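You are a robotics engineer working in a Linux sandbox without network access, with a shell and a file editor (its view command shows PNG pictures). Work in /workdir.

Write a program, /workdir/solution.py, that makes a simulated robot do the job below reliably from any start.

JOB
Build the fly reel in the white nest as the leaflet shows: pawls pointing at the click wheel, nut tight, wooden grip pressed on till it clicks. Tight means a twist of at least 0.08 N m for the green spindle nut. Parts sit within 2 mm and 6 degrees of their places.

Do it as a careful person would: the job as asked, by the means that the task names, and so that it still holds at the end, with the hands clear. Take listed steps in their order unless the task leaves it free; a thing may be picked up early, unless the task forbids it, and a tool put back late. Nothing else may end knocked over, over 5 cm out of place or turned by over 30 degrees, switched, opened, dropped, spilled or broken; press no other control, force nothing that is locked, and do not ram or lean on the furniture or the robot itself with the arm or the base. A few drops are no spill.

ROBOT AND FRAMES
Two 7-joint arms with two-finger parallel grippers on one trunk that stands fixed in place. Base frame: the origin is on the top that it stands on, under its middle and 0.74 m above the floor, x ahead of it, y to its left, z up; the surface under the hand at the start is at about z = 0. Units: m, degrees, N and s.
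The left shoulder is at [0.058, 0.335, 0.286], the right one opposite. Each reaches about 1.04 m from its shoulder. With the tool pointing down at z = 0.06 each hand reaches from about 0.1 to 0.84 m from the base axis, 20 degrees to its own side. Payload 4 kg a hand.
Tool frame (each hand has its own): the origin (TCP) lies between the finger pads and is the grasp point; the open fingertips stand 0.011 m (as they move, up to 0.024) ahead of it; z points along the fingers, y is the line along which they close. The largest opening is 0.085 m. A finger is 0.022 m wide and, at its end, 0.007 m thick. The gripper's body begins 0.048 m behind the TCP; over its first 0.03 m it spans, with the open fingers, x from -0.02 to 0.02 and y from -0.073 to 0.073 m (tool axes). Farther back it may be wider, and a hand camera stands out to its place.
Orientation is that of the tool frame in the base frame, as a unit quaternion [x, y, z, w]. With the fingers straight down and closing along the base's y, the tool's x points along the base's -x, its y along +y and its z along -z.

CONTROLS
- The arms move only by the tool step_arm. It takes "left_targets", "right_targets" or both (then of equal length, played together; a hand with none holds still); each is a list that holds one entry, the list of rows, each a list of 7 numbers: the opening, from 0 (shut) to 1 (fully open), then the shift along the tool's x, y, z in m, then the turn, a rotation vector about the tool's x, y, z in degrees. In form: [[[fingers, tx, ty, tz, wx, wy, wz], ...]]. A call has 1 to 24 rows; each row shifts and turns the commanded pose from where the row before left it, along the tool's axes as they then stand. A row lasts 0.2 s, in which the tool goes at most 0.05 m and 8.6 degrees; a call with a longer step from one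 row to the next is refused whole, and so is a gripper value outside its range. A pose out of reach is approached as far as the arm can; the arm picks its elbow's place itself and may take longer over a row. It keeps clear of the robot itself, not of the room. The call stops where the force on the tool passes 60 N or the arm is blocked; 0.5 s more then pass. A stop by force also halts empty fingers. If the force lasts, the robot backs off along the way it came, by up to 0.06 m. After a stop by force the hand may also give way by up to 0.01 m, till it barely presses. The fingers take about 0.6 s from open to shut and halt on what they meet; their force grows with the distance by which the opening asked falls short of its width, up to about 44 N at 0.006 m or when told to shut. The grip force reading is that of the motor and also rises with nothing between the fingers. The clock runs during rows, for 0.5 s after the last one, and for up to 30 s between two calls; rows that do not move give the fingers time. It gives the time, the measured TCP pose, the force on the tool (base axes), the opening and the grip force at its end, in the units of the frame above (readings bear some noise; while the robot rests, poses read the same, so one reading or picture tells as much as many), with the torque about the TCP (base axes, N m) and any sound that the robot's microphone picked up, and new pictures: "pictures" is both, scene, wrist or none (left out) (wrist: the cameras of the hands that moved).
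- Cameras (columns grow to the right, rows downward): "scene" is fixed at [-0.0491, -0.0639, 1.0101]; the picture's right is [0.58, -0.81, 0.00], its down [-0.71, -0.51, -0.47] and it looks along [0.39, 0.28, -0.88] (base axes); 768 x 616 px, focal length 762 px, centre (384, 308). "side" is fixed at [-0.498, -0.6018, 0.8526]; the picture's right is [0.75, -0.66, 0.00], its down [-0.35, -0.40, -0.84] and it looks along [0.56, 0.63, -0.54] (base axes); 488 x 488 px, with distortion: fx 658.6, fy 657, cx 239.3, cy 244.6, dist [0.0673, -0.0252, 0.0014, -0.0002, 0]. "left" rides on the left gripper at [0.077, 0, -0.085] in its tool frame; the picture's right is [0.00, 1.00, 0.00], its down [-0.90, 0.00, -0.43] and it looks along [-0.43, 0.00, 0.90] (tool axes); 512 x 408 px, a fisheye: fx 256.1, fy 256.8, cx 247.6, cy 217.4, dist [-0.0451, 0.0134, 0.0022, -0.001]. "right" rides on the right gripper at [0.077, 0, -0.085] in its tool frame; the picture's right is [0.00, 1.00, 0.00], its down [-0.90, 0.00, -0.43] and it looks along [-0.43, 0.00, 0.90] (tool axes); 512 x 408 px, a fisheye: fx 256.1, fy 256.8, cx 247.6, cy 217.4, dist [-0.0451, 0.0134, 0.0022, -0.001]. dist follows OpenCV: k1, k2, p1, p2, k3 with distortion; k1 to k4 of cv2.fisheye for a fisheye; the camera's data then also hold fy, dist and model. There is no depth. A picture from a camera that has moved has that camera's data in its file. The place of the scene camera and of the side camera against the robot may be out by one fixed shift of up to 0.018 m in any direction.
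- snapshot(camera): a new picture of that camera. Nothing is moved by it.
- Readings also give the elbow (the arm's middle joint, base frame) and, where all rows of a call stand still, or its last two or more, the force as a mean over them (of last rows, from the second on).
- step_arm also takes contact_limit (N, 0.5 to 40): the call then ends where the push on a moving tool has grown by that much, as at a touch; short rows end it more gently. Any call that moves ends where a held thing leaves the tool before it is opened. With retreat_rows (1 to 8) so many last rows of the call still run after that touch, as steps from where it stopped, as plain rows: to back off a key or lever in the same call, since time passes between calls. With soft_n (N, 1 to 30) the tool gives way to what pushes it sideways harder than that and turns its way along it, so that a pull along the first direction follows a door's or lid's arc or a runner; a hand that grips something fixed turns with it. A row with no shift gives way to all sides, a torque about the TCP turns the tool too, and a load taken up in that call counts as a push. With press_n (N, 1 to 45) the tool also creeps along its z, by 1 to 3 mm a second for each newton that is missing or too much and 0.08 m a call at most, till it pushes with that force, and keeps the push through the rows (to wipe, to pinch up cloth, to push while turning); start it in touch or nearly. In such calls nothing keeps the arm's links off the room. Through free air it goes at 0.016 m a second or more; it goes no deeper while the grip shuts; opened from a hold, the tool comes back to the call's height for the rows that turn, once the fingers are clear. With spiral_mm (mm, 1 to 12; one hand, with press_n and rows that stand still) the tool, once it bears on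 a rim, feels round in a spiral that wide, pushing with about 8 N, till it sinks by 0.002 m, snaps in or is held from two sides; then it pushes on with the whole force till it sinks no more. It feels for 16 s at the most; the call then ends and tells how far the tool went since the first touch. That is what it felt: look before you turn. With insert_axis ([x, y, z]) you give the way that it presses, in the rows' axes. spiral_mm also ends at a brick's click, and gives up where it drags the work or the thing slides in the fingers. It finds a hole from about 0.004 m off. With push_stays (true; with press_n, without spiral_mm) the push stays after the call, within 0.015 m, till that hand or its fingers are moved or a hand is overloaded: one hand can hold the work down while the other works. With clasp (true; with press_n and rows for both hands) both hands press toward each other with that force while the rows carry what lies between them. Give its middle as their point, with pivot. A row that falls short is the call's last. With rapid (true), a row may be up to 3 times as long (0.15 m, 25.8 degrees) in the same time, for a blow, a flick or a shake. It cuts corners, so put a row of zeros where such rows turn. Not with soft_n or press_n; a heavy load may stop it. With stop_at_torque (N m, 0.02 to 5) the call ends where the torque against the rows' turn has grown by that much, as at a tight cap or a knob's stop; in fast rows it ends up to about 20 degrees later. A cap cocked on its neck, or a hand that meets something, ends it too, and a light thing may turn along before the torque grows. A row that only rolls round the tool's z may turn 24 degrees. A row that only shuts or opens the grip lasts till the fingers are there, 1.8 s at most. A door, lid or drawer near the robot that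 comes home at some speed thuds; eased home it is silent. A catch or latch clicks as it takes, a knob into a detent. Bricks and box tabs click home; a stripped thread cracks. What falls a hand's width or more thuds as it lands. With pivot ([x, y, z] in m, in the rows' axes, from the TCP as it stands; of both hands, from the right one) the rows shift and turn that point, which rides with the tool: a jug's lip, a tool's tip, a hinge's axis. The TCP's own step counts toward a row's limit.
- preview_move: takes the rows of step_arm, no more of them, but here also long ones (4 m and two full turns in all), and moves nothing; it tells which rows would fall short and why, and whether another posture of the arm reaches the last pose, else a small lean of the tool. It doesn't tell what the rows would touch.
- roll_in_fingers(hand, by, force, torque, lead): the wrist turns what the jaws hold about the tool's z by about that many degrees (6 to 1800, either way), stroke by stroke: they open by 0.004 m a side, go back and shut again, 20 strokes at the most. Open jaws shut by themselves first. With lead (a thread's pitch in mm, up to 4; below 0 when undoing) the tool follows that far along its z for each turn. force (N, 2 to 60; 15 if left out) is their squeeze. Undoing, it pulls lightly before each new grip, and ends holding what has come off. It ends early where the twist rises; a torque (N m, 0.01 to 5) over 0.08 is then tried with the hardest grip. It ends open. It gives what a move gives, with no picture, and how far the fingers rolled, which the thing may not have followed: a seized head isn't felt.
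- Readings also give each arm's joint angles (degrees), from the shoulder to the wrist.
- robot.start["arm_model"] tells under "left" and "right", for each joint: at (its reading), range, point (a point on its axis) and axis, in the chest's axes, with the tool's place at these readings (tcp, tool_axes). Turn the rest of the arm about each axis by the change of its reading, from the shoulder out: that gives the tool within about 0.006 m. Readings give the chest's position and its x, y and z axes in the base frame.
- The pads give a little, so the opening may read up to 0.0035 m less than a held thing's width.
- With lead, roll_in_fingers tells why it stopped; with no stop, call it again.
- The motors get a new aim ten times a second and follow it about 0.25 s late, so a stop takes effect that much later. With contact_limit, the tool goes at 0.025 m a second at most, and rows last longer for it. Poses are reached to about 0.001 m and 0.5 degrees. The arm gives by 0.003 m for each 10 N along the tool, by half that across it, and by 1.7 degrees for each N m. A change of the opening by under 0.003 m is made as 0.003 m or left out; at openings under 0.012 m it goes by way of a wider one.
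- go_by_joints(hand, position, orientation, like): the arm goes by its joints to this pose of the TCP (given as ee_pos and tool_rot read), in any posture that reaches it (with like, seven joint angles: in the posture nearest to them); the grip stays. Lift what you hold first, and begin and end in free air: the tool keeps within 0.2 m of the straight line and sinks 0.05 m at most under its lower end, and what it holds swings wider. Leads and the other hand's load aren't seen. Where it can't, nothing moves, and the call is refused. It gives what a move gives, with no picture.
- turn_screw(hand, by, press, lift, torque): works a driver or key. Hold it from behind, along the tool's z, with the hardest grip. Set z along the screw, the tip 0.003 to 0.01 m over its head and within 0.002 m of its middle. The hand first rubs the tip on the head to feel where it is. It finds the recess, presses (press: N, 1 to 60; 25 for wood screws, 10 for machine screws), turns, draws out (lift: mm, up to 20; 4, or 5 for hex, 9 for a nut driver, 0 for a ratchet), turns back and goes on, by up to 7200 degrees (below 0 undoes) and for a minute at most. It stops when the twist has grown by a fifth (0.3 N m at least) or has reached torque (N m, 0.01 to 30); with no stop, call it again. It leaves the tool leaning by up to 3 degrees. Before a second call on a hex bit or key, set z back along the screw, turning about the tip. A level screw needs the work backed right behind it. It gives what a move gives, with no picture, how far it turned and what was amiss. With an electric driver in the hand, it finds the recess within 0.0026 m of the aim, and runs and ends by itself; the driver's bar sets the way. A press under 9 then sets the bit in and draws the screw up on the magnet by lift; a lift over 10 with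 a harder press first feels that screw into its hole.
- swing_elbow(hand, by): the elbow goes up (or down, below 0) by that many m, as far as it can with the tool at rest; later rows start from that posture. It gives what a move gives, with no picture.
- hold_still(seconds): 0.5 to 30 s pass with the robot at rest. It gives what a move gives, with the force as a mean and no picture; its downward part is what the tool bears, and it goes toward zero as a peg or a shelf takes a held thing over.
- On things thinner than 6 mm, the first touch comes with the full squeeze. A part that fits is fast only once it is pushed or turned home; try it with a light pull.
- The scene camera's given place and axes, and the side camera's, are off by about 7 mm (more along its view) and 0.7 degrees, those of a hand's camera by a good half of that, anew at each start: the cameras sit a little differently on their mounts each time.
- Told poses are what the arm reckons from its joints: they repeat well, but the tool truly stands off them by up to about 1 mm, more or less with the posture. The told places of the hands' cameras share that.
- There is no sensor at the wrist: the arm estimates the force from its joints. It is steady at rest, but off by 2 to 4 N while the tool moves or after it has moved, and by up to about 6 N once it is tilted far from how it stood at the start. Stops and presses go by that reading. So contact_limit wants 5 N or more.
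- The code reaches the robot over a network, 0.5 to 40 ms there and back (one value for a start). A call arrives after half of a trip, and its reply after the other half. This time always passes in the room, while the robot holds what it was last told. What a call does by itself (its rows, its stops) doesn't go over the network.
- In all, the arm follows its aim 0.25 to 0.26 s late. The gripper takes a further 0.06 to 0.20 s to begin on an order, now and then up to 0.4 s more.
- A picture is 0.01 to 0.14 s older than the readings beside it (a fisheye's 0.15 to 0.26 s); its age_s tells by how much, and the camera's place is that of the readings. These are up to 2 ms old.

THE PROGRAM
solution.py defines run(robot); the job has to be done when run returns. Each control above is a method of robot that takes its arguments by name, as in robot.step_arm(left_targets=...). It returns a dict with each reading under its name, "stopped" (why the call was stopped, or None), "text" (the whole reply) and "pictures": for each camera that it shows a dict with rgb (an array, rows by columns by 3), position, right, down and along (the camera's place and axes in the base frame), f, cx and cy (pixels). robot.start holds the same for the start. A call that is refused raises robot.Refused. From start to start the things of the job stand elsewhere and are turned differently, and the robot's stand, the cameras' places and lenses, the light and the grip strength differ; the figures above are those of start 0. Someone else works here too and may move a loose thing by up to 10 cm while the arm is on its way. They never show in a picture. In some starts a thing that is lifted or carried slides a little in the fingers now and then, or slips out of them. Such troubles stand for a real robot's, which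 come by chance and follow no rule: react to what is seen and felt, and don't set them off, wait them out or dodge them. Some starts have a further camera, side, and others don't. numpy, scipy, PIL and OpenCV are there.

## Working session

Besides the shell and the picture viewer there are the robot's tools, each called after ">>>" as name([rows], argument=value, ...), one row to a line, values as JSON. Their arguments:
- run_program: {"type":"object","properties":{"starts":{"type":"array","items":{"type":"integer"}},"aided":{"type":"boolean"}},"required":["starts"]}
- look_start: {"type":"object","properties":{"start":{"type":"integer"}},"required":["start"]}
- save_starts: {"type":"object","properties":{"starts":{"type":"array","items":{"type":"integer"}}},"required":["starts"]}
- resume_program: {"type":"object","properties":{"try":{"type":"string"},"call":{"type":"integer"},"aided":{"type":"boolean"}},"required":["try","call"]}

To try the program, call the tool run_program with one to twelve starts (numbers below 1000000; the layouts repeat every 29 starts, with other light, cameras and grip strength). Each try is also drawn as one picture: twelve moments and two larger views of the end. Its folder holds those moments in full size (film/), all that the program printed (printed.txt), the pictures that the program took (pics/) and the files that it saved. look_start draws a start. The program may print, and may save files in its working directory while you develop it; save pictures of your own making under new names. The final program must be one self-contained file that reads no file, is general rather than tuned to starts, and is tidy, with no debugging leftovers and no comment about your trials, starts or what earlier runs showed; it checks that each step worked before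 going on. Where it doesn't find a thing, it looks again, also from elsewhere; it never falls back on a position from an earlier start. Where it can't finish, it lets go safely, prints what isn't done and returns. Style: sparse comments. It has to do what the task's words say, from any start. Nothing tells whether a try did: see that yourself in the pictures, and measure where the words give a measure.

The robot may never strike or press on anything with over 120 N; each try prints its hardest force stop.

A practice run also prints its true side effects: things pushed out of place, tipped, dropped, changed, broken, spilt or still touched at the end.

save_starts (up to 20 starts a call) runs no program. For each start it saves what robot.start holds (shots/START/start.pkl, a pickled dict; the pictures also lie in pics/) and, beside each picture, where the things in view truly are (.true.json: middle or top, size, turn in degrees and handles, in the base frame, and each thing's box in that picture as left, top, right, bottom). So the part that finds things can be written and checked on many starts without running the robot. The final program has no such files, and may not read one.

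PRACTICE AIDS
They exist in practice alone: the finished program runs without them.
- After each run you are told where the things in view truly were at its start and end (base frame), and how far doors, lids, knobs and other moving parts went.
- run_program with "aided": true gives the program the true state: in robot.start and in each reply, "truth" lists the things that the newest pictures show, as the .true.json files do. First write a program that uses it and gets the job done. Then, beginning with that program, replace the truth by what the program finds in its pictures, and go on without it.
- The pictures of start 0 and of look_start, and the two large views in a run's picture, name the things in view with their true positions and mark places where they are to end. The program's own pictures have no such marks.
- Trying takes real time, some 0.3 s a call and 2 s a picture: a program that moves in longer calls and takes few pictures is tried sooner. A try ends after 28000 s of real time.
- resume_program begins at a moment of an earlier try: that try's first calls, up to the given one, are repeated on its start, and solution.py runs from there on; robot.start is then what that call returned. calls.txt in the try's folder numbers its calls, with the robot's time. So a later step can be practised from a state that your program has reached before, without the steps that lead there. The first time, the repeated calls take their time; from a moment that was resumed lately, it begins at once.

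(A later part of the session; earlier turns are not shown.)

```bash
cd /workdir && cat src/a_core.py
```

```text
"""Builds the fly reel in the white nest, in the leaflet's order."""
import itertools
import math
from dataclasses import dataclass, field, replace

import cv2
import numpy as np
from scipy.optimize import least_squares
from scipy.spatial import cKDTree
from scipy.spatial.transform import Rotation

MM = 0.001
UP = np.array([0.0, 0.0, 1.0])

# Nest axes: x towards the frame's foot, y to the left. Sizes in m.
SCREWS = np.array([[60, 58, 6.4], [60, -58, 6.4], [-60, -58, 6.4], [-60, 58, 6.4]]) * MM
PEGS = np.array([[51.6, 10.6], [51.6, -10.6], [-16.6, 52.8], [-16.6, -52.8], [-57, 0]]) * MM
PLATE_TOP = 6 * MM
SEAT = np.array([-2.4 * MM, 0, PLATE_TOP])
TRAVEL_Z = 0.105
WRIST = 0.31  # behind the TCP
STIFFNESS = 2000.0  # of the arm along the tool, in N/m
SAG = 0.11 * MM  # how far the hand gives outwards for each N that it pushes down


class Trouble(Exception):
    """A step that cannot be finished."""


    """A part is not where or as it should be; the step starts over."""


def wrap(deg):
    return (deg + 180.0) % 360.0 - 180.0


def heading(v):
    return math.degrees(math.atan2(v[1], v[0]))


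def toward(deg):
    return np.array([math.cos(math.radians(deg)), math.sin(math.radians(deg)), 0.0])


def rot_z(deg):
    c, s, _ = toward(deg)
    return np.array([[c, -s, 0], [s, c, 0], [0, 0, 1.0]])


def rot_y(deg):
    c, s, _ = toward(deg)
    return np.array([[c, 0, s], [0, 1.0, 0], [-s, 0, c]])


def flat(v):
    return float(np.hypot(v[0], v[1]))


def at_height(p, z):
    return np.array([p[0], p[1], z])


@dataclass
class Pose:
    p: np.ndarray
    R: np.ndarray

    def __matmul__(self, other):
        if isinstance(other, Pose):
            return Pose(self.p + self.R @ other.p, self.R @ other.R)
        return np.asarray(other, float) @ self.R.T + self.p

    def inv(self):
        return Pose(-self.R.T @ self.p, self.R.T)

    def shifted(self, d):
        return Pose(self.p + d, self.R)

    @property
    def yaw(self):
        return heading(self.R[:, 0])


def placed(p, yaw=0.0):
    return Pose(np.array(p, float), rot_z(yaw))


def raised(pose, by):
    return pose.shifted(UP * by)


def hand_pose(p, az, lean=0.0):
    """Fingers down, the camera on the side az; a lean above 0 lowers the camera."""
    return Pose(np.array(p, float), rot_z(az) @ rot_y(lean) @ np.diag([1.0, -1.0, -1.0]))


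def hand_angles(pose):
    az = heading(pose.R[:, 1]) + 90.0
    return az, math.degrees(math.atan2(-pose.R[2, 0], -pose.R[2, 2]))


def nudged(pose, six):
    return pose @ Pose(np.asarray(six[:3]), Rotation.from_rotvec(six[3:]).as_matrix())


def tip_reach(width):
    """How far the fingertips stand ahead of the TCP."""
    return float(np.interp(width, [0, 0.017, 0.03, 0.051, 0.085], [0.0242, 0.0242, 0.0235, 0.0209, 0.0113]))


class View:
    """A picture of a hand's fisheye camera."""

    def __init__(self, picture, fix, gains):
        axes = np.array([picture['right'], picture['down'], picture['along']], float).T
        self.told = Pose(np.array(picture['position'], float), Rotation.from_matrix(axes).as_matrix())
        self.pose = nudged(self.told, fix)
        self.rgb = picture['rgb'].astype(np.float32) * np.float32(gains)
        self.f = np.array([picture['f'], picture.get('fy', picture['f'])])
        self.c = np.array([picture['cx'], picture['cy']])
        self.k = np.r_[np.asarray(picture['dist'], float)[3::-1], 1.0]

    def project(self, points, pose=None):
        pose = pose or self.pose
        q = (np.asarray(points, float) - pose.p) @ pose.R
        r = np.hypot(q[..., 0], q[..., 1]) + 1e-12
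        t = np.arctan2(r, q[..., 2])
        return q[..., :2] * (t * np.polyval(self.k, t * t) / r)[..., None] * self.f + self.c

    def sees(self, points, edge=6):
        uv = self.project(points)
        h, w = self.rgb.shape[:2]
        inside = (uv[..., 0] > edge) & (uv[..., 0] < w - edge) & (uv[..., 1] > edge) & (uv[..., 1] < h - edge)
        return inside & (np.linalg.norm((uv - self.c) / self.f, axis=-1) < 0.97)

    def sample(self, points, image=None):
        uv = self.project(points).astype(np.float32)
        image = self.rgb if image is None else image
        grid = uv.reshape(-1, uv.shape[-2], 2)
        out = cv2.remap(image, grid[..., 0], grid[..., 1], cv2.INTER_LINEAR, borderMode=cv2.BORDER_REPLICATE)
        return out.reshape(uv.shape[:-1] + image.shape[2:])


def plan_grid(centre, half, step):
    g = np.arange(-round(half / step), round(half / step) + 1) * step
    x, y = np.meshgrid(g, g)
    return np.stack([x, y, np.zeros_like(x)], -1) + centre


def disc(radius):
    return cv2.getStructuringElement(cv2.MORPH_ELLIPSE, (2 * radius + 1, 2 * radius + 1))


class Arm:
    def __init__(self, robot, side):
        self.robot, self.side = robot, side
        self.sign = 1.0 if side == 'left' else -1.0
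        self.shoulder = np.array(robot.start['chest position']) + robot.start['arm_model'][side]['point'][1]
        self.fix = np.zeros(6)
        self.gains = np.ones(3)
        self.mounts = []
        self.opening = 0.085
        self.parked = False
        self.nest = None
        self.heard = ''
        self.read(robot.start)
        self.aim, self.steady = self.pose, 0

    def read(self, reply):
        self.reply = reply
        self.pose = Pose(np.array(reply[self.side + '_ee_pos']),
                         Rotation.from_quat(reply[self.side + '_tool_rot']).as_matrix())
        self.width = reply[self.side + '_grip_width']
        self.force = np.array(reply[self.side + '_wrist_force'])
        self.joints = reply[self.side + '_joint angles']
        self.heard += str(reply.get('heard') or '')

    def slack(self, pose):
        """How far the wrist is from the nearest and the farthest that the elbow allows."""
        stretch = np.linalg.norm(pose @ [0, 0, -WRIST] - self.shoulder)
        return min(stretch - 0.243, 0.722 - stretch)

    def twist(self, pose):
        """The camera's side against the arm's direction; the wrist cannot go round through 180."""
        return wrap(hand_angles(pose)[0] - heading(pose.p - self.shoulder))

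    def rows(self, poses, step=0.045, turn=8.0, start=None):
        rows, last = [], start or self.aim
        for goal in poses:
            (az0, lean0), (az1, lean1) = hand_angles(last), hand_angles(goal)
            swing = wrap(az1 - az0)
            n = max(1, math.ceil(max(np.linalg.norm(goal.p - last.p) / step, math.hypot(swing, lean1 - lean0) / turn)))
            first = last
            for k in np.arange(1, n + 1) / n:
                pose = goal if k == 1 else hand_pose(first.p + k * (goal.p - first.p), az0 + k * swing,
                                                     lean0 + k * (lean1 - lean0))
                d = last.inv() @ pose
                rows.append([min(1.0, self.opening / 0.085), *d.p, *Rotation.from_matrix(d.R).as_rotvec(degrees=True)])
                last = pose
        return [[float(v) for v in row] for row in rows]

    def can_follow(self, poses):
        rows = self.rows(poses, step=0.15, turn=45.0)
        if len(rows) > 24:
            rows = self.rows(poses, step=0.5, turn=90.0)
        text = self.robot.preview_move(**{self.side + '_targets': [rows]})['text']
        if 'short' in text: print('   preview', len(rows), text[:260])  # dev
        return 'short' not in text

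    def move(self, *poses, step=0.045, rest=0, look=False, loaded=False, **options):
        """Goes through the poses; tells whether the hand got there."""
        rows = self.rows(poses, step) + [[min(1.0, self.opening / 0.085)] + [0.0] * 6] * max(rest, 2 * look)
        goal = poses[-1] if poses else self.aim
        self.parked = False
        for i in range(0, len(rows), 24):
            if look and i + 24 >= len(rows):
                options['pictures'] = 'wrist'
            self.read(self.robot.step_arm(**{self.side + '_targets': [rows[i:i + 24]]}, **options))
            short = self.reply['stopped'] or 'out of reach' in self.reply['text']
            if short:
                break
        miss = goal.inv() @ self.pose
        there = not short and np.linalg.norm(miss.p) < 0.007 and np.trace(miss.R) > 2.997
        if short and 'contact_limit' in options:
            self.aim, self.steady = Pose(at_height(goal.p, self.pose.p[2]), goal.R), min(self.steady, 2)
        elif not short and (loaded or 'contact_limit' in options):
            self.aim = goal
        elif there:
            # The commanded pose is only reckoned; the readings pull that reckoning into line.
            self.steady += 1
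            share = max(1 / (self.steady + 1), 0.15) * (np.linalg.norm(self.force) < 4 or self.steady < 3)
            self.aim = nudged(goal, share * np.r_[miss.p, Rotation.from_matrix(miss.R).as_rotvec()])
        else:
            print('   SHORT', goal.p * 1000, np.round(hand_angles(goal)), self.pose.p * 1000, np.round(hand_angles(self.pose)), self.force, self.joints, extras(self.reply))  # dev
            self.follow()
        return there

    def follow(self, reply=None):
        """Takes the measured pose as the commanded one, after a move that the robot led itself."""
        self.read(reply or self.reply)
        self.aim, self.steady = self.pose, 0

    def settle(self, goal):
        """Comes down on the goal in steps, making up for what the hand lags."""
        for height in (0.004, 0.002, 0.0, 0.0):
            self.move(raised(goal, height), step=0.003, rest=1)
            if not height and flat(self.pose.p - goal.p) < 0.0004:
                break
            self.aim = Pose(at_height(self.pose.p, self.aim.p[2]), self.aim.R)

    @property
    def wrist_over(self):
        return self.joints[5] < 0 or abs(self.joints[4]) > 120

    @property
    def cramped(self):
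        return self.wrist_over or self.joints[1] < 5 or abs(self.joints[2]) > 70

    def unwind(self, pose):
        """Goes by the joints to a pose in free air, with the elbow upright."""
        outward = heading(pose.p - self.shoulder)
        upright = [-self.sign * outward, 20, 0, 85, 0, 75, -self.sign * self.twist(pose)]
        stages = [(pose, upright)]
        if self.wrist_over:
            # The wrist comes back over only while the hand is nearly in line with the forearm.
            level = Pose(pose.p, rot_z(outward) @ rot_y(-45) @ rot_z(-outward) @ pose.R)
            stages[:0] = [(level, list(self.joints)), (level, upright)]
        for goal, like in stages:
            try:
                self.follow(self.robot.go_by_joints(hand=self.side, position=goal.p.tolist(), like=like,
                                                    orientation=Rotation.from_matrix(goal.R).as_quat().tolist()))
            except self.robot.Refused:
                print(f'The {self.side} arm keeps its posture.')
            print('   unwound', self.joints)  # dev

    def feel_round(self):
        """Lets the held part search for its hole with a light push."""
        self.follow(self.robot.step_arm(**{self.side + '_targets': [[[0.0] * 7] * 3]}, press_n=8, spiral_mm=3))
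        print('   spiral', extras(self.reply), self.force)  # dev
        for _ in range(3):
            if self.force[2] > 3:
                self.move(raised(self.aim, self.force[2] / STIFFNESS), rest=1)
                self.follow()

    def view(self):
        picture = (self.reply.get('pictures') or {}).get(self.side)
        if picture is None or self.reply['stopped']:
            self.move(rest=1)
            picture = self.robot.snapshot(camera=self.side)['pictures'][self.side]
        view = View(picture, self.fix, self.gains)
        view.truth = self.reply.get('truth')  # dev
        mount = view.told.inv() @ self.pose
        self.mounts.append(np.r_[mount.p, Rotation.from_matrix(mount.R).as_rotvec()])
        view.hand = nudged(view.told, np.median(self.mounts, axis=0))
        return view

    def look(self, *poses, **options):
        self.move(*poses, look=True, **options)
        return self.view()

    def jaws(self, opening, look=False):
        self.opening = opening
        self.move(rest=6, look=look)

    def spread(self, gap):
        """Sets the fingertips for pushing. Asked a little wider, the jaws stay put and do not readjust as a load splays them."""
        self.jaws(gap)
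        self.opening = self.width + 0.0014 if gap else 0.0

    def ease(self):
        """Takes back the part of the last push that the hand could not follow."""
        if self.pose.p[2] > self.aim.p[2] + MM:
            self.move(Pose(at_height(self.aim.p, self.pose.p[2]), self.aim.R))

    def press(self, top, enough):
        """Pushes straight down in steps, the fingertips towards the height top; gives how far above it they last bore."""
        start, idle, gap, seat = self.aim, self.force[2], self.width, top + tip_reach(self.width)
        inward = toward(heading(self.shoulder - start.p))
        push, gain, missing = 0.0, math.inf, self.pose.p[2] - seat
        while push < 50 and missing > -0.004 and self.aim.p[2] > seat - 0.04 and not enough(missing, gain, push):
            step = min(0.004, (54 - push) / STIFFNESS)
            lean = SAG * (push + 0.5 * step * STIFFNESS) * inward
            self.move(Pose(at_height(start.p + lean, self.aim.p[2] - step), start.R), rest=1, loaded=True)
            print('    push', round(self.force[2] - idle, 1), round((self.pose.p[2] - seat) * 1000, 1), (self.pose.p - start.p)[:2] * 1000, self.force[:2], round(self.width * 1000, 1), self.heard)  # dev
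            if self.reply['stopped'] or self.width > gap + 0.0035:
                break
            push, gain, missing = self.force[2] - idle, seat + missing - self.pose.p[2], self.pose.p[2] - seat
        self.move(Pose(at_height(start.p, self.pose.p[2]), start.R), step=0.008, loaded=True)
        return missing

    def turning(self, start, goal, fresh):
        """Poses that turn the hand on the spot to the goal's orientation, the way the wrist can go."""
        now = self.twist(start)
        if fresh:
            guess = -self.sign * self.joints[6] / 0.8
            now = guess + wrap(now - guess)
        (az0, lean0), (az1, lean1) = hand_angles(start), hand_angles(goal)
        drift = wrap(heading(goal.p - self.shoulder) - heading(start.p - self.shoulder))
        swing = self.twist(goal) + drift - now
        if abs(now + wrap(swing) - drift) < 190:
            swing = min(swing, wrap(swing), key=abs)
        n = max(1, math.ceil(abs(swing) / 90))
        return [hand_pose(start.p, az0 + swing * k / n, lean0 + (lean1 - lean0) * k / n) for k in range(1, n + 1)]


def screw_spots(view, points):
    """Where the picture shows the nest's dark screw heads near these points."""
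    grey = view.rgb.mean(2)
    dark = (grey < 0.55 * cv2.morphologyEx(grey, cv2.MORPH_CLOSE, disc(11))).astype(np.uint8)
    _, labels, stats, centres = cv2.connectedComponentsWithStats(dark)
    rows, columns = np.indices(grey.shape)
    found = {}
    for j, point in enumerate(points):
        scale = view.f[0] / np.linalg.norm(point - view.pose.p)
        if not view.sees(point, 12):
            continue
        off = np.linalg.norm(centres - view.project(point), axis=1)
        area = stats[:, 4] / (math.pi * (0.004 * scale) ** 2)
        off[(area < 0.3) | (area > 1.7)] = 1e9
        if off.min() > 0.02 * scale:
            continue
        core = (labels == off.argmin()).astype(np.uint8)
        patch = cv2.dilate(core, disc(2))
        around = grey[cv2.dilate(patch, disc(1)) > patch]
        if around.min() > 0.65 * np.median(around):
            light, low = 0.9 * np.median(around), 1.2 * np.percentile(grey[core > 0], 30)
            weight = np.clip((light - grey) / (light - low), 0, 1) * patch
            found[j] = np.array([(weight * columns).sum(), (weight * rows).sum()]) / weight.sum()
    return found


def find_nest(view):
    grid = plan_grid(at_height(view.pose.p, SCREWS[0, 2]), 0.42, 0.0015)
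    grey = view.sample(grid).mean(2) * view.sees(grid)
    light = cv2.morphologyEx(grey, cv2.MORPH_CLOSE, disc(6))
    dark = (grey < 0.62 * light) & (light > 0.7 * np.percentile(grey, 95))
    _, _, stats, centres = cv2.connectedComponentsWithStats(dark.astype(np.uint8))
    spots = [grid[0, 0] + np.r_[c * 0.0015, 0] for c, s in zip(centres, stats) if 8 < s[4] < 70 and max(s[2:4]) < 14]
    if len(spots) < 3:
        return None
    spots = np.array(spots)
    inner = plan_grid(UP * PLATE_TOP, 0.045, 0.005)
    best = (0, None)
    for a, b in itertools.permutations(spots, 2):
        if abs(flat(a - b) - 0.118) > 0.009:
            continue
        yaw = heading(a - b) - 90
        nest = placed(at_height((a + b) / 2 - 0.06 * toward(yaw), 0), yaw)
        hits = (np.linalg.norm((nest @ SCREWS)[:, None] - spots, axis=2).min(1) < 0.008).sum()
        face = view.sample(nest @ inner).mean(2)
        if hits < 3 or np.percentile(face, 20) < 0.8 * np.median(face):
            continue
        score = hits + np.median(face) / 100
        if score > best[0]:
            best = (score, nest)
    return best[1]


def peg_shade(views, nest):
    """How much darker the plate is where this pose of the nest has its pegs."""
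    feet = np.c_[PEGS, np.full(len(PEGS), PLATE_TOP + 2 * MM)][:, None] + plan_grid(0, 0.002, 0.001).reshape(-1, 3)
    shade = []
    for view in views:
        grey = view.rgb.mean(2)
        ratio = grey / (cv2.morphologyEx(grey, cv2.MORPH_CLOSE, disc(14)) + 1)
        shade.append(1 - view.sample(nest @ feet, ratio).mean(1))
    return np.median(shade, axis=0).mean()


def fit_mount(views, nest):
    """The camera's true seat on the hand and the nest's pose, from the screws in several pictures."""
    def misses(x, seen):
        screws = placed(at_height(x[6:8], 0), x[8]) @ SCREWS
        out = [v.project(screws[j], nudged(v.told, x[:6])) - uv for v, spots in seen for j, uv in spots.items()]
        return np.r_[np.ravel(out), x[:3] * 40, x[3:6] * 20]

    x = np.r_[np.zeros(6), nest.p[:2], nest.yaw]
    for _ in range(2):
        for view in views:
            view.pose = nudged(view.told, x[:6])
        seen = [(v, screw_spots(v, placed(at_height(x[6:8], 0), x[8]) @ SCREWS)) for v in views]
        if sum(len(spots) >= 3 for _, spots in seen) < 3:
            return None
        fit = least_squares(misses, x, args=(seen,), loss='soft_l1', f_scale=0.5, x_scale=[MM] * 8 + [0.1])
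        x = fit.x
    return x[:6], placed(at_height(x[6:8], 0), x[8]), float(np.percentile(np.abs(fit.fun), 80))
```

```bash
cd /workdir && cat src/b_parts.py
```

```text
def ring(radius, *heights, at=(0, 0), n=32):
    """Circles round an upright axis; sizes in mm."""
    circle = np.array([toward(360 * k / n) for k in range(n)]) * radius + [*at, 0]
    return np.vstack([circle + UP * z for z in heights]) * MM


def block(xs, ys, zs):
    return np.array(list(itertools.product(xs, ys, zs))) * MM


def twice(cloud):
    return [cloud, cloud * [-1, -1, 1]]


@dataclass(eq=False)
class Kind:
    """A part: convex pieces, each with the colour mix in which it stands out, and how it is held."""
    name: str
    pieces: list
    radius: float = 0.0
    top: float = 0.0
    tint: tuple = None
    width: float = 0.0
    hold_z: float = 0.0
    hold_x: float = 0.0
    hold_y: float = 0.0
    sides: tuple = tuple(range(0, 360, 15))
    turns: bool = False
    bulk: np.ndarray = None
    least: float = 0.3
    righting: tuple = None  # the hand's lean and shift, the turn, and the kind that this makes of it

    def __post_init__(self):
        self.points = np.vstack([cloud for cloud, _ in self.pieces])
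        if self.bulk is None:
            self.bulk = self.points[::3]
        self.extent = float(np.linalg.norm(self.bulk[:, :2], axis=1).max())


GREY = np.ones(3) / 120
GREEN = np.array([-0.5, 1, -0.5]) / 30
BRONZE = np.array([1, 0, -1]) / 55
BRASS = np.array([0.5, 0.5, -1]) / 35
RED = np.array([1, -2, 1]) / 55
BLUE = np.array([0.6, -1.6, 1]) / 30
BROWN = np.array([1, -1, 0]) / 25 - GREY / 2
STEEL = np.array([1, -0.4, 0]) / 50

# Part axes: z up through the hole, x towards the foot, tip, blade, pin or wide end.
FLOOR = 4 * MM
PAWL_PIN = np.array([0, -23.2, 0]) * MM
SPRING_POST = np.array([-22.3, -31.2, 0]) * MM
GRIP_PIN = np.array([38.2, 0, 0]) * MM
GRIP_LENGTH = 25 * MM
PIN_TIPS = [np.vstack([ring(r, z, at=at, n=12), ring(0.7, z + 1.1, at=at, n=12)]) for at, r, z in (
    (PAWL_PIN[:2] / MM, 1.85, 12), (SPRING_POST[:2] / MM, 1.85, 12), ((15.9, -28), 1.2, 10.4), ((15.9, -34.3), 1.2, 10.4))]
PAWL_TOP = np.vstack([ring(6, 8), block([10.3], [0], [8])])
GRIP_HALVES = [ring(6.15, 0, 13), np.vstack([ring(6.15, 13), ring(7.6, 22), ring(6, 24.3), ring(2, 25)])]
HALF_TURN = placed([0, 0, 0], 180)
LAID = Pose(np.array([-12.5, 0, 6.1]) * MM, rot_y(86))

WEIGHT = ring(5.2, 25.2, 30, at=-GRIP_PIN[:2] / MM)
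PIN = ring(2, 31, 39, at=GRIP_PIN[:2] / MM, n=12)

FRAME = Kind('frame', [(ring(50, 0, 10, n=72), GREEN), (ring(48.1, 9.8, n=72), -GREY), (ring(6.5, 4.1), STEEL),
                       (block([51, 62], [-5.5, 5.5], [0, 30]), GREEN)]
             + [(pin, STEEL) for tip in PIN_TIPS for pin in twice(tip)],
             0.05, 0.01, (-0.54, 0.27), width=0.008, hold_z=0.033, turns=True, least=0.25,
             bulk=np.vstack([ring(50, 10, n=60), ring(2, 20, 40, 60, n=4), block([52], [-5, 5], [30]),
                             block([66], range(-35, 36, 7), [20, 38])] + [p[::4] for t in PIN_TIPS for p in twice(t)]))
WHEEL = Kind('click wheel', [(ring(11.4, 0, 7), BRONZE), (ring(11.4, 7), BRONZE), (ring(4.15, 7), -BRONZE)],
             0.012, 0.007, (0.33, 0.41), width=0.023, hold_z=0.0018)
PAWL = Kind('pawl', [(np.vstack([PAWL_TOP, PAWL_TOP * [1, 1, 0]]), RED), (PAWL_TOP, RED), (ring(2.2, 8), -RED)],
            0.006, 0.008, (0.8, 0.08), width=0.012, hold_z=0.004, sides=(180, 165, 195, 150, 210, 25, -25), turns=True)
SPRING = Kind('spring', [(ring(5.5, 0, 8), BLUE - GREY / 3), (ring(5.5, 8), BLUE), (ring(2.3, 8), -GREY),
                         (block([6, 42], [-0.8, 0.8], [0, 8]), BLUE - GREY / 3)],
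              0.0055, 0.008, (-0.21, -0.38), width=0.011, hold_z=0.0045, sides=(0, 15, -15), turns=True,
              bulk=np.vstack([ring(5.5, 8, n=10), block(range(6, 43, 6), [0], [8])]))
BEARING = Kind('bearing', [(ring(7.9, 8), GREY), (ring(4.1, 8), -GREY)],
               0.008, 0.008, (0.04, 0.05), width=0.016, hold_z=0.0018, least=0.5)
SPACER = Kind('spacer', [(ring(7, 0, 14), BRASS), (ring(7, 14), GREY), (ring(4.2, 14), -GREY)],
              0.007, 0.014, (0.12, 0.44), width=0.014, hold_z=0.003, least=0.4)
SPOOL = Kind('spool', [(ring(49, 25.2, n=72), GREY), (ring(4.5, 35.2), -GREY), (WEIGHT, BRASS),
                       (ring(5, 25.2, 27.4, at=GRIP_PIN[:2] / MM), BRASS)]
             + [(ring(3.5, 25.5, at=26 * toward(a)[:2], n=12), BRONZE - GREY) for a in range(15, 360, 30)],
             0.049, 0.025, width=0.023, hold_z=0.027, turns=True, least=0.4,
             bulk=np.vstack([ring(49, 12, 25, n=48), ring(11, 34, n=8), WEIGHT[::4], PIN[::3]]))
NUT = Kind('nut', [(np.vstack([ring(10.8, 0, 12), ring(5, 14.3)]), GREEN - GREY / 3), (ring(10.8, 12), GREEN)],
           0.011, 0.012, (-0.56, 0.29), width=0.0215, hold_z=0.003)
GRIP = Kind('grip', [(half, BROWN) for half in GRIP_HALVES], 0.0077, 0.02, (0.33, 0.17), width=0.015, hold_z=0.012)
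LYING_GRIP = Kind('grip', [(LAID @ half, BROWN) for half in GRIP_HALVES], 0.007, 0.008, GRIP.tint, width=0.015,
                  hold_z=0.0012, hold_x=0.0095, sides=(180, 165, 195), turns=True, righting=(-55, 0.0, 86, GRIP))
RUSTY = Kind('rusty bearing', [(ring(11, 0, 11), BROWN), (ring(4, 11), -GREY)], 0.011, 0.011)


def on_its_side(kind, pieces, roll=0.0):
    """The kind as it may lie after a fall, x along its hole. Turned most of the way, it drops back on its foot."""
    laid = Pose(np.array([-kind.top / 2, 0, kind.width / 2]), rot_y(90) @ rot_z(roll))
    pieces = [(laid @ cloud, mix) for cloud, mix in pieces]
    across = np.vstack([cloud for cloud, _ in pieces])[:, 1]
    return Kind(kind.name, pieces, (kind.top + kind.width) / 4, 0.7 * kind.width, kind.tint, width=np.ptp(across),
                hold_y=(across.min() + across.max()) / 2, hold_z=0.0 if kind is SPRING else 0.0013, sides=(0,), turns=True,
                righting=(0, 0.012 - kind.top / 2, 60, kind))


LYING_WHEEL = on_its_side(WHEEL, WHEEL.pieces[:1])
LYING_PAWL = on_its_side(PAWL, PAWL.pieces[:1], 54.4)
LYING_SPRING = on_its_side(SPRING, SPRING.pieces[::3], 83.6)
LYING_BEARING = on_its_side(BEARING, [(ring(8, 0, 8), GREY)])
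LYING_SPACER = replace(on_its_side(SPACER, SPACER.pieces[:1]), tint=(0.2, 0.72))
LYING_NUT = on_its_side(NUT, NUT.pieces[:1])
UPTURNED_NUT = replace(NUT, pieces=[(ring(10.8, 2.3, 14.3), GREEN - GREY / 3), (ring(10.8, 14.3), GREEN), (ring(4, 14.3), -GREEN)],
                       hold_z=0.004, righting=(20, 0.005, 80, LYING_NUT))
FALLEN = [LYING_WHEEL, LYING_PAWL, LYING_SPRING, LYING_BEARING, LYING_SPACER, LYING_NUT, UPTURNED_NUT]
ALIKE_BOTH_WAYS = [SPOOL, LYING_WHEEL, LYING_BEARING, LYING_SPACER]
AS_LAID_OUT = {kind.name: kind for kind in (FRAME, WHEEL, PAWL, SPRING, BEARING, SPACER, SPOOL, NUT, LYING_GRIP)}


class Outline:
    """The edges that a part at this pose would have in a picture."""

    def __init__(self, kind, view, pose):
        points, normals, mixes = [], [], []
        for cloud, mix in kind.pieces:
            corners = view.project(pose @ cloud).astype(np.float32)
            loop = cv2.convexHull(corners, returnPoints=False)[:, 0]
            loop = np.r_[loop, loop[0]]
            sides = np.diff(corners[loop], axis=0)
            lengths = np.linalg.norm(sides, axis=1) + 1e-9
            ends = np.cumsum(lengths)
            stops = np.linspace(0, ends[-1], int(np.clip(ends[-1] / 1.5, 8, 120)), endpoint=False)
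            i = np.searchsorted(ends, stops, side='right')
            rest = ((ends[i] - stops) / lengths[i])[:, None]
            points.append(rest * cloud[loop[i]] + (1 - rest) * cloud[loop[i + 1]])
            normals.append(sides[i, ::-1] * [1, -1] / lengths[i, None])
            mixes.append(np.tile(mix, (len(stops), 1)))
        points = np.vstack(points)
        self.view, self.normals, self.mixes = view, np.vstack(normals), np.vstack(mixes)
        self.uv = view.project(pose @ points)
        self.seen = view.sees(pose @ points, 3)
        moves = [*np.eye(3), np.cross(UP, points) * math.radians(1)]
        self.slopes = np.stack([(view.project(pose @ (points + 1e-4 * d)) - self.uv) / 1e-4 for d in moves])

    def shade(self, uv):
        rgb = cv2.remap(self.view.rgb, uv.astype(np.float32), None, cv2.INTER_LINEAR, borderMode=cv2.BORDER_REPLICATE)
        return (rgb * self.mixes).sum(-1)

    def support(self, moves, gap=1.0):
        """For each move (x, y, z, turn), how well the picture bears out each edge point."""
        uv = self.uv + np.tensordot(moves, self.slopes, 1)
        return np.tanh(self.shade(uv - gap * self.normals) - self.shade(uv + gap * self.normals)) * self.seen


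def fit(kind, views, pose, span=0.003, swing=0.0, backlit=False):
    """The pose near the given one whose outline fits the pictures best, and its score (1 at most)."""
    def best_move(start, moves, gap):
        outlines = [Outline(kind, view, start) for view in views]
        support = np.hstack([outline.support(moves, gap) for outline in outlines])
        score = (np.maximum(support, -0.5 * support) if backlit else support).mean(1)
        move = moves[score.argmax()]
        return float(score.max()), start @ placed(move[:3], move[3])

    pixel = min(np.linalg.norm(view.pose.p - pose.p) / view.f[0] for view in views)
    step = min(1.5 * pixel, span)
    turn = min(12.0, math.degrees(2 * step / max(np.abs(cloud[:, :2]).max() for cloud, _ in kind.pieces)))
    shifts = plan_grid(0, span, step).reshape(-1, 3)
    moves = np.c_[shifts, np.zeros(len(shifts))]
    count = math.ceil(swing / turn) if kind.turns else 0
    score, pose = max((best_move(pose @ placed([0, 0, 0], k * turn), moves, 1.6) for k in range(-count, count + 1)),
                      key=lambda found: found[0])
    five = np.linspace(-1, 1, 5)
    moves = np.array(list(itertools.product(five * step, five * step, [0], five * turn if kind.turns else [0])))
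    for scale in (1, 0.4, 0.15):
        score, pose = best_move(pose, moves * scale, 1.0)
    return pose, score


def polish(kind, view, pose):
    """Sets a fitted outline on the picture's edges to a fraction of a pixel."""
    steps = np.linspace(-2.5, 2.5, 11)
    for _ in range(3):
        outline = Outline(kind, view, pose)
        shades = outline.shade(outline.uv + steps[:, None, None] * outline.normals)
        edges = np.maximum(shades[:-1] - shades[1:], 1e-6) ** 2
        offsets = (steps[1:] - 0.25) @ edges / edges.sum(0)
        trust = np.sqrt(np.minimum(edges.sum(0) / np.percentile(edges.sum(0), 60), 1))
        slopes = np.c_[(outline.slopes[[0, 1, 3]] * outline.normals).sum(-1).T, np.ones(len(trust))]
        x, y, turn, _ = least_squares(lambda move: trust * (slopes @ move - offsets), np.zeros(4),
                                      loss='soft_l1', f_scale=0.3, x_scale=[MM, MM, 1, 1]).x
        pose = pose @ placed([x, y, 0], turn)
    return pose


def tints(rgb):
    return -np.diff(np.log(rgb + 8), axis=-1)


def peaks(image, least, apart):
    tops = (image > least) & (image >= cv2.dilate(image, disc(apart)))
    centres = cv2.connectedComponentsWithStats(tops.astype(np.uint8))[3][1:]
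    return sorted(np.round(centres[:, ::-1]).astype(int).tolist(), key=lambda at: -image[tuple(at)])


def band(image, inner, outer):
    """The mean of the image over a ring round each pixel."""
    r = np.linalg.norm(plan_grid(0, math.ceil(outer), 1), axis=2)
    kernel = np.float32((r >= inner) & (r <= outer))
    return cv2.filter2D(np.float32(image), -1, kernel / kernel.sum())


def spot(kind, view, centre, half):
    """Places round the centre where the picture has this part's colour and size."""
    grid = plan_grid(at_height(centre, centre[2] + kind.top), half, MM)
    rgb = view.sample(grid)
    tint, r = tints(rgb), kind.radius / MM
    if kind is BEARING:
        grey = np.log(rgb.mean(2) + 8)
        face = band(grey, 5, 7)
        likeness = np.minimum(face - band(grey, 0, 2.5), 5 * (face - band(grey, 9, 11)) + 0.2)
        likeness *= 2 * (band(np.linalg.norm(tint - kind.tint, axis=2), 5, 7) < 0.13)
    elif kind is LYING_BEARING:
        grey = np.log(rgb.mean(2) + 8)
        likeness = 1.5 * (band(grey, 0, 4) - band(grey, 11, 14)) * (band(np.linalg.norm(tint - kind.tint, axis=2), 0, 4) < 0.13)
    elif kind is SPOOL:
        holes = tint.sum(2) > 0.42
        likeness = 4 * (band(holes, 24, 28) - band(holes, 30, 35) - band(holes, 14, 21))
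    else:
        alike = np.linalg.norm(tint - kind.tint, axis=2) < 0.05 + 0.27 * np.linalg.norm(kind.tint)
        likeness = band(alike, 0, r) - band(alike, r + 5, r + 8)
    return [grid[i, j] - UP * kind.top for i, j in peaks(likeness * view.sees(grid), 0.35, max(8, round(r)))[:12]]


def pin_side(view, pose):
    """The spool's pose, turned half round if x points to the counterweight, whose top is of one even shade."""
    face = plan_grid(0, 3.3 * MM, 0.6 * MM).reshape(-1, 3)
    faces = face[np.linalg.norm(face, axis=1) < 3.4 * MM] + plan_grid(UP * 0.03, 0.8 * MM, 0.8 * MM).reshape(-1, 1, 3)
    unevenness = []
    for side in (GRIP_PIN, -GRIP_PIN):
        rgb = view.sample(pose @ (faces + side))
        brass = (tints(rgb)[..., 1] > 0.25).mean(1) > 0.5
        unevenness.append(np.log(rgb[..., :2].mean(2) + 8).std(1)[brass].min(initial=0.03))
    return pose @ HALF_TURN if unevenness[0] < unevenness[1] else pose


@dataclass(eq=False)
class Part:
    kind: Kind
    pose: Pose
    score: float = 0.0
    failed: list = field(default_factory=list)
    stops: list = field(default_factory=list)


def identify(kind, view, p, fallen=()):
    """Fits a part of this kind, turned any way, to a spot of the picture; fallen are other ways it may lie."""
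    if kind is SPOOL:
        centred = fit(kind, [view], placed(p), 0.004, 15)[0]
        pose = max((centred @ placed([0, 0, 0], a) for a in range(0, 180, 30)),
                   key=lambda turned: Outline(kind, view, turned).support(np.zeros((1, 4))).mean())
        return Part(kind, *fit(kind, [view], pin_side(view, pose), 0.002))
    if kind is FRAME:
        rivals = [Part(kind, *fit(kind, [view], fit(kind, [view], placed(p), 0.012)[0], 0.002, 180))]
    else:
        rivals = [Part(kind, *fit(kind, [view], placed(p), 0.007, 180))]
    if kind in (FRAME, LYING_GRIP):
        rivals.append(Part(kind, *fit(kind, [view], rivals[0].pose @ HALF_TURN, 0.002, 10)))
    if kind is LYING_GRIP:
        away = at_height(p - view.pose.p, 0) / (view.pose.p[2] - p[2])
        rivals += [Part(rival, *fit(rival, [view], placed(p - lift * away), 0.006))
                   for rival, lift in ((GRIP, 0.005), (RUSTY, 0.0))]
    rivals += [Part(rival, *fit(rival, [view], placed(p), 0.007, 180)) for rival in fallen]
    return max(rivals, key=lambda rival: rival.score - 0.04 * (rival.kind in fallen))


def overlap(a, b):
    return (flat(a.pose.p - b.pose.p) < a.kind.radius + b.kind.radius - 0.003
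            or np.linalg.norm((a.pose @ a.kind.bulk - b.pose.p)[:, :2], axis=1).min() < b.kind.radius - 0.001)
```

```bash
cd /workdir && cat src/c_cell.py
```

```text
def hand_boxes(opening):
    """Middles and half sizes of boxes round the fingers, their links, the body, the wrist and the camera."""
    w, tip = opening / 2, tip_reach(opening)
    spans = [((-0.02, 0.02), (-0.073, 0.073), (-0.08, -0.048)), ((-0.045, 0.045), (-0.045, 0.045), (-0.3, -0.075)),
             ((0.03, 0.1), (-0.03, 0.03), (-0.12, -0.07))]
    for s, (half, thick, back, front) in itertools.product((1, -1), (
            (0.011, 0.0075, 0.014, 0), (0.0135, 0.02, 0.04, 0.014), (0.02, 0.04, 0.072, 0.04))):
        spans.append(((-half, half), (s * w, s * (w + thick)), (tip - back, tip - front)))
    return np.mean(spans, axis=2), np.ptp(spans, axis=2) / 2


def hand_gaps(pose, opening, points):
    """For the points near the hand, their distance from each of its boxes."""
    near = pose.inv() @ points[np.linalg.norm(points - pose @ [0, 0, -0.1], axis=1) < 0.22]
    middles, halves = hand_boxes(opening)
    return np.linalg.norm(np.maximum(np.abs(near[:, None] - middles) - halves, 0), axis=2)


def overhead(pose, z):
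    """The pose taken up to this height, past the bar on the camera mast's foot."""
    p = at_height(pose.p, z)
    if abs(p[1]) < 0.08:
        p[0] = max(p[0], 0.12)
    return Pose(p, pose.R)


def steep(p, like):
    """A hand pose at p, turned like the other but hardly leaning."""
    az, lean = hand_angles(like)
    return hand_pose(p, az, np.clip(lean, -15, 15))


def surroundings():
    """Points where the leaflets and the neighbouring kits may be, in the nest's axes; denser where it is likelier."""
    slopes = ((165, range(-210, 211, 15), 15), (165, (-280, -245, 245, 280), 35),
              (160, range(-500, -329, 15), 15), (115, range(340, 501, 15), 15))
    leaflets = [block([foot + z / 2], across, [z]) for foot, across, step in slopes for z in range(0, 280, step)]
    kits = [block(range(-240, 160, 15), range(-490, -410, 15), range(40, 201, 20)),
            block(range(-50, 130, 15), range(-400, -329, 14), [15]),
            block(range(-160, 70, 10), range(372, 500, 15), [25]), block(range(-300, -180, 15), range(365, 500, 15), [45])]
    return np.vstack(leaflets + kits)


class Cell:
    """Both arms and what is known of the table."""

    def __init__(self, robot):
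        self.robot = robot
        self.arms = [Arm(robot, 'right'), Arm(robot, 'left')]
        self.posts = [arm.shoulder for arm in self.arms] + [np.array([0.015, 0, 0])]
        self.nest = None
        self.parts = []
        self.built = []
        self.fallen = set()
        self.mirages = []
        self.fixed = self.around = None

    def set_nest(self, nest):
        along = range(-69, 70, 6)
        plate = [block(along, [-67, 67], [4]), block([-69, 69], along, [4])] + [ring(3, 12, at=peg, n=6) for peg in PEGS / MM]
        columns = [ring(55, *range(20, 360, 20), at=arm.shoulder[:2] / MM, n=20) for arm in self.arms]
        mast = [ring(48, 5, 20, 38, n=40), block(range(-3, 68, 7), range(-28, 29, 7), [82, 100]), ring(22, *range(120, 360, 20), n=10)]
        self.nest, self.fixed, self.around = nest, np.vstack([nest @ np.vstack(plate)] + columns + mast), nest @ surroundings()

    def obstacles(self, but=None):
        return np.vstack([self.fixed] + [part.pose @ part.kind.bulk for part in self.parts + self.built if part is not but])

    def awkward(self, arm, pose, opening, points):
        """A cost that grows as the hand at this pose nears things or the end of the wrist's turn."""
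        if min(arm.slack(pose), arm.slack(overhead(pose, TRAVEL_Z))) < 0:
            return math.inf
        sure, likely = (hand_gaps(pose, opening, cloud) for cloud in (points, self.around))
        wanted = np.array([0.015] * 3 + [0.005, 0.007, 0.01] * 2)
        tight = (1 - np.vstack([sure, likely]) / wanted).max(initial=0.0)
        hits = 20 * (sure < MM).any() + 2 * math.sqrt((likely < MM).any(1).sum())
        strain = max(0, abs(arm.twist(pose)) - 135) / 15 + max(0, 0.05 - arm.slack(pose)) * 30
        return 5 * tight + hits + strain

    def open_spot(self, arm, p):
        """The nearest place where the hand can turn right round."""
        spots = plan_grid(at_height(p, 0), 0.3, 0.01).reshape(-1, 3)
        reach = np.linalg.norm((spots - arm.shoulder)[:, :2], axis=1)
        good = (reach > 0.27) & (np.hypot(reach, p[2] + WRIST - arm.shoulder[2]) < 0.69) & (spots[:, 0] > 0.15)
        for post in self.posts:
            good &= np.linalg.norm((spots - post)[:, :2], axis=1) > 0.2
        if self.nest and p[2] < 0.3:
            u, v, _ = (self.nest.inv() @ spots).T
            good &= (u < 0.08) & (np.abs(v) < 0.27)
        cost = np.linalg.norm((spots - p)[:, :2], axis=1) + ~good
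        return at_height(spots[cost.argmin()], p[2])

    def route(self, arm, goal, height=TRAVEL_Z, start=None):
        """Up, out into the open, round with the hand nearly upright, and over to the goal."""
        fresh = start is None
        start = start or arm.aim
        top = max(height, goal.p[2])
        way = [overhead(start, max(height, start.p[2]))]
        out = self.open_spot(arm, way[0].p)
        spot = self.open_spot(arm, at_height(out, max(top, out[2])))
        turns = arm.turning(steep(spot, start), steep(goal.p, goal), fresh)
        if len(turns) > 1 or np.trace(start.R.T @ goal.R) < 2.9 or flat(goal.p - start.p) > 0.1:
            entry = self.open_spot(arm, at_height(goal.p, top))
            middle = self.open_spot(arm, (spot + entry) / 2)
            way += [steep(out, start), steep(spot, start), *turns, steep(middle, goal), steep(entry, goal)]
        way += [overhead(goal, top), goal]
        return [b for a, b in zip([start] + way, way)
                if b is goal or np.linalg.norm(a.p - b.p) > 0.002 or np.trace(a.R.T @ b.R) < 2.9999]

    def stand_by(self, arm, bearing=-50, height=TRAVEL_Z):
        """To a high pose, this far round to the arm's own side, where it can sort out its posture."""
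        goal = hand_pose(at_height(arm.shoulder + 0.5 * toward(bearing * arm.sign), 0.35), (bearing + 45) * arm.sign)
        there = arm.move(*self.route(arm, goal, height))
        for back in (0.0, 0.1, 0.2):
            if not there and arm.pose.p[2] < 0.3:
                homeward = at_height(arm.pose.p, max(height, arm.pose.p[2])) + [0.05, back * arm.sign, 0]
                arm.move(steep(self.open_spot(arm, homeward), arm.aim))
                there = arm.move(*self.route(arm, goal, height))
        if (not there or arm.cramped) and arm.pose.p[2] > 0.3:
            arm.unwind(goal)

    def park(self, arm):
        if not arm.parked:
            self.stand_by(arm, 70)
            arm.parked = True

    def use(self, arm):
        for other in self.arms:
            if other is not arm:
                self.park(other)
        if arm.parked or arm.wrist_over:
            self.stand_by(arm)
        if arm.nest:
            # The two arms reckon the nest's place a little differently.
            for part in self.built:
                part.pose = arm.nest @ self.nest.inv() @ part.pose
            self.nest = arm.nest

    def travel(self, arm, goal, height=TRAVEL_Z):
        """Goes to the goal, from a fresh posture if need be, and looks."""
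        if not arm.move(*self.route(arm, goal, height), look=True):
            self.stand_by(arm, height=height)
            if not arm.move(*self.route(arm, goal, height), look=True):
                raise Again('the hand did not get there')
        return arm.view()

    def look_from(self, arm, goal):
        if arm.slack(goal) < 0:
            return None
        way = self.route(arm, goal)
        return arm.look(*way) if arm.can_follow(way) else None

    def seek_nest(self):
        for arm, y in itertools.product(self.arms, (0.12, -0.05, 0.25)):
            self.use(arm)
            view = self.look_from(arm, hand_pose([0.33, y, 0.3], 180))
            self.nest = view and find_nest(view)
            if self.nest:
                return
        raise Trouble('the white nest was not found')

    def calibrate(self, arm):
        self.use(arm)
        spot = self.open_spot(arm, at_height(self.nest.p, 0.1))
        ahead = heading(spot - arm.shoulder)
        views = []
        for extra in (0.0, 0.05):
            for twist, z, lean in ((140, 0.1, 0), (70, 0.16, 0), (0, 0.1, 0), (-70, 0.1, -20), (-140, 0.1, 0)):
                view = self.look_from(arm, hand_pose(at_height(spot, z + extra), ahead - arm.sign * twist, lean))
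                views += [view] if view else []
            fits = [fit_mount(views, placed(self.nest.p, self.nest.yaw + k)) for k in (0, 90)]
            fits = [fit for fit in fits if fit]
            if fits and min(fit[2] for fit in fits) < 0.7:
                break
        else:
            raise Trouble(f'the {arm.side} camera could not be set on the nest')
        arm.fix, nest, _ = min(fits, key=lambda fit: fit[2])
        for view in views:
            view.pose = nudged(view.told, arm.fix)
        arm.nest = max((placed(nest.p, wrap(nest.yaw + k)) for k in (0, 180)), key=lambda n: peg_shade(views, n))
        face = arm.nest @ plan_grid(UP * PLATE_TOP, 0.04, 0.004)
        white = np.median([np.median(view.sample(face), axis=(0, 1)) for view in views], axis=0)
        arm.gains = np.array([200.0, 200.0, 190.0]) / white
        self.set_nest(arm.nest)
        print(arm.side, 'fix', arm.fix[:3] * 1000, np.degrees(arm.fix[3:]), 'nest', arm.nest.p, arm.nest.yaw, min(f[2] for f in fits), len(views))  # dev

    def look_over(self, arm, p, height=0.22, lean=0.0, azimuths=(180, 140, 220, 90, 270)):
        self.use(arm)
        arm.opening = 0.085
        for az in azimuths:
            goal = hand_pose(at_height(p, height), az, lean)
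            view = abs(arm.twist(goal)) < 160 and self.look_from(arm, goal)
            if view:
                return view
        return None

    def overviews(self, arm, **options):
        for v, u in ((-0.2, 0.07), (-0.2, -0.1), (0.0, -0.1), (0.0, 0.07), (0.2, 0.07), (0.2, -0.1)):
            p = self.nest @ [u, v, 0]
            if (p[1] > 0.24) == (arm.side == 'left'):
                p[0] = max(p[0], 0.3 if arm.side == 'left' else 0.25)
                view = self.look_over(arm, p, lean=0 if u > 0 else -20, **options)
                if view:
                    yield view

    def level(self, p):
        """The height of what a part would lie on at this place."""
        for part in self.built[::-1]:
            if part.kind in (FRAME, SPOOL) and flat(p - part.pose.p) < part.kind.radius:
                return part.pose.p[2] + (FLOOR if part.kind is FRAME else SPOOL.top)
        u, v, _ = self.nest.inv() @ p
        return PLATE_TOP if abs(u) < 0.069 and abs(v) < 0.067 else 0.0

    def may_lie_at(self, p):
        u, v, _ = self.nest.inv() @ p
        return (u < 0.165 and abs(v) < 0.39 and abs(self.level(p) - p[2]) < 2 * MM
                and min(flat(p - post) for post in self.posts) > 0.04
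                and min(flat(p - screw) for screw in self.nest @ SCREWS) > 0.006)

    def outlying(self, part):
        return abs((self.nest.inv() @ part.pose.p)[1]) > 0.315

    def doubt(self, part):
        mistaken = sum(old.kind.name == part.kind.name and flat(old.pose.p - part.pose.p) < 0.02 for old in self.mirages)
        return 0.3 * (self.outlying(part) + mistaken) + 0.1 * (part.kind in FALLEN) - part.score

    def is_free(self, part, others):
        """Whether the sighting is not just one of the others; a part may lie on the frame or the spool."""
        return not any(overlap(other, part) for other in others + self.built
                       if other.kind not in (FRAME, SPOOL) or part.pose.p[2] < other.pose.p[2] + 2 * MM)

    def sightings(self, kind, view, centre, half):
        kind = AS_LAID_OUT[kind.name]
        fallen = [other for other in FALLEN if other.name == kind.name and kind.name in self.fallen]
        spots = []
        for posture in [kind] + fallen:
            spots += spot(posture, view, at_height(centre, 0), half)
            for z in {PLATE_TOP, self.level(self.nest.p)}:
                spots += [p for p in spot(posture, view, at_height(self.nest.p, z), 0.08) if flat(p - centre) < half]
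        found = [identify(kind, view, p, fallen) for p in spots if self.may_lie_at(p)]
        return [part for part in found if part.kind is not RUSTY and part.score > part.kind.least
                and not (part.kind in fallen and self.outlying(part))]

    def take_stock(self, views, needed):
        """Picks the best sighting for each part that is needed."""
        self.parts = []
        for kind in sorted(dict.fromkeys(needed), key=lambda kind: -kind.radius):
            found = [part for view in views for part in self.sightings(kind, view, view.pose.p, 0.26)]
            chosen = []
            for part in sorted(found, key=self.doubt):
                if len(chosen) < needed.count(kind) and self.is_free(part, self.parts + chosen):
                    chosen.append(part)
            self.parts += chosen
        print('stock', len(self.parts), '/', len(needed), [(part.kind.name[:4], *np.round(part.pose.p * 1000).astype(int).tolist(), round(part.score, 2)) for part in self.parts])  # dev

    def survey(self, needed):
        """Looks the table over for the needed parts, from other places too until the first of them is seen."""
        views = []
        for height, azimuths in ((0.22, (180, 140, 220, 90, 270)), (0.15, (120, 240, 60, 300)), (0.17, (0, 300, 60, 240))):
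            for arm in sorted(self.arms, key=lambda arm: arm.parked):
                if not arm.nest:
                    self.calibrate(arm)
                views += self.overviews(arm, height=height, azimuths=azimuths)
            self.take_stock(views, needed)
            for view in views[-6:] if self.built else []: keep(view, 'survey', FRAME, self.nest)  # dev
            doubts = [self.doubt(part) for part in self.parts if part.kind.name == needed[0].name]
            if len(doubts) == needed.count(needed[0]) and max(doubts) < -0.3:
                return
        if not doubts:
            raise Trouble(f'no {needed[0].name} is to be seen')

    def find_again(self, part, view):
        """Updates the part's pose from a picture, also if it has been moved; tells whether it was seen."""
        there = Part(part.kind, *fit(part.kind, [view], part.pose, 0.004, 12))
        sure = there.score > part.kind.least + 0.1
        found = [there] if there.score > part.kind.least else []
        if part.kind.name in self.fallen:
            found = self.sightings(part.kind, view, part.pose.p, 0.015 if sure else 0.14) or found
        elif not sure or part.kind in (FRAME, SPOOL, LYING_GRIP):
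            found += self.sightings(part.kind, view, part.pose.p, 0.012 if sure else 0.14)
        found = [seen for seen in found if self.is_free(seen, [other for other in self.parts if other is not part])]
        if found:
            best = max(found, key=lambda seen: seen.score - 2 * flat(seen.pose.p - part.pose.p))
            print('  seen', (best.pose.p - part.pose.p)[:2] * 1000, round(wrap(best.pose.yaw - part.pose.yaw), 1), round(best.score, 2))  # dev
            if best.kind in ALIKE_BOTH_WAYS and abs(wrap(best.pose.yaw - part.pose.yaw)) > 90:
                best.pose = best.pose @ HALF_TURN
            if best.kind is SPOOL:
                best.pose = pin_side(view, best.pose)
            part.kind, part.pose = best.kind, polish(PAWL, view, best.pose) if best.kind is PAWL else best.pose
        return bool(found)
```

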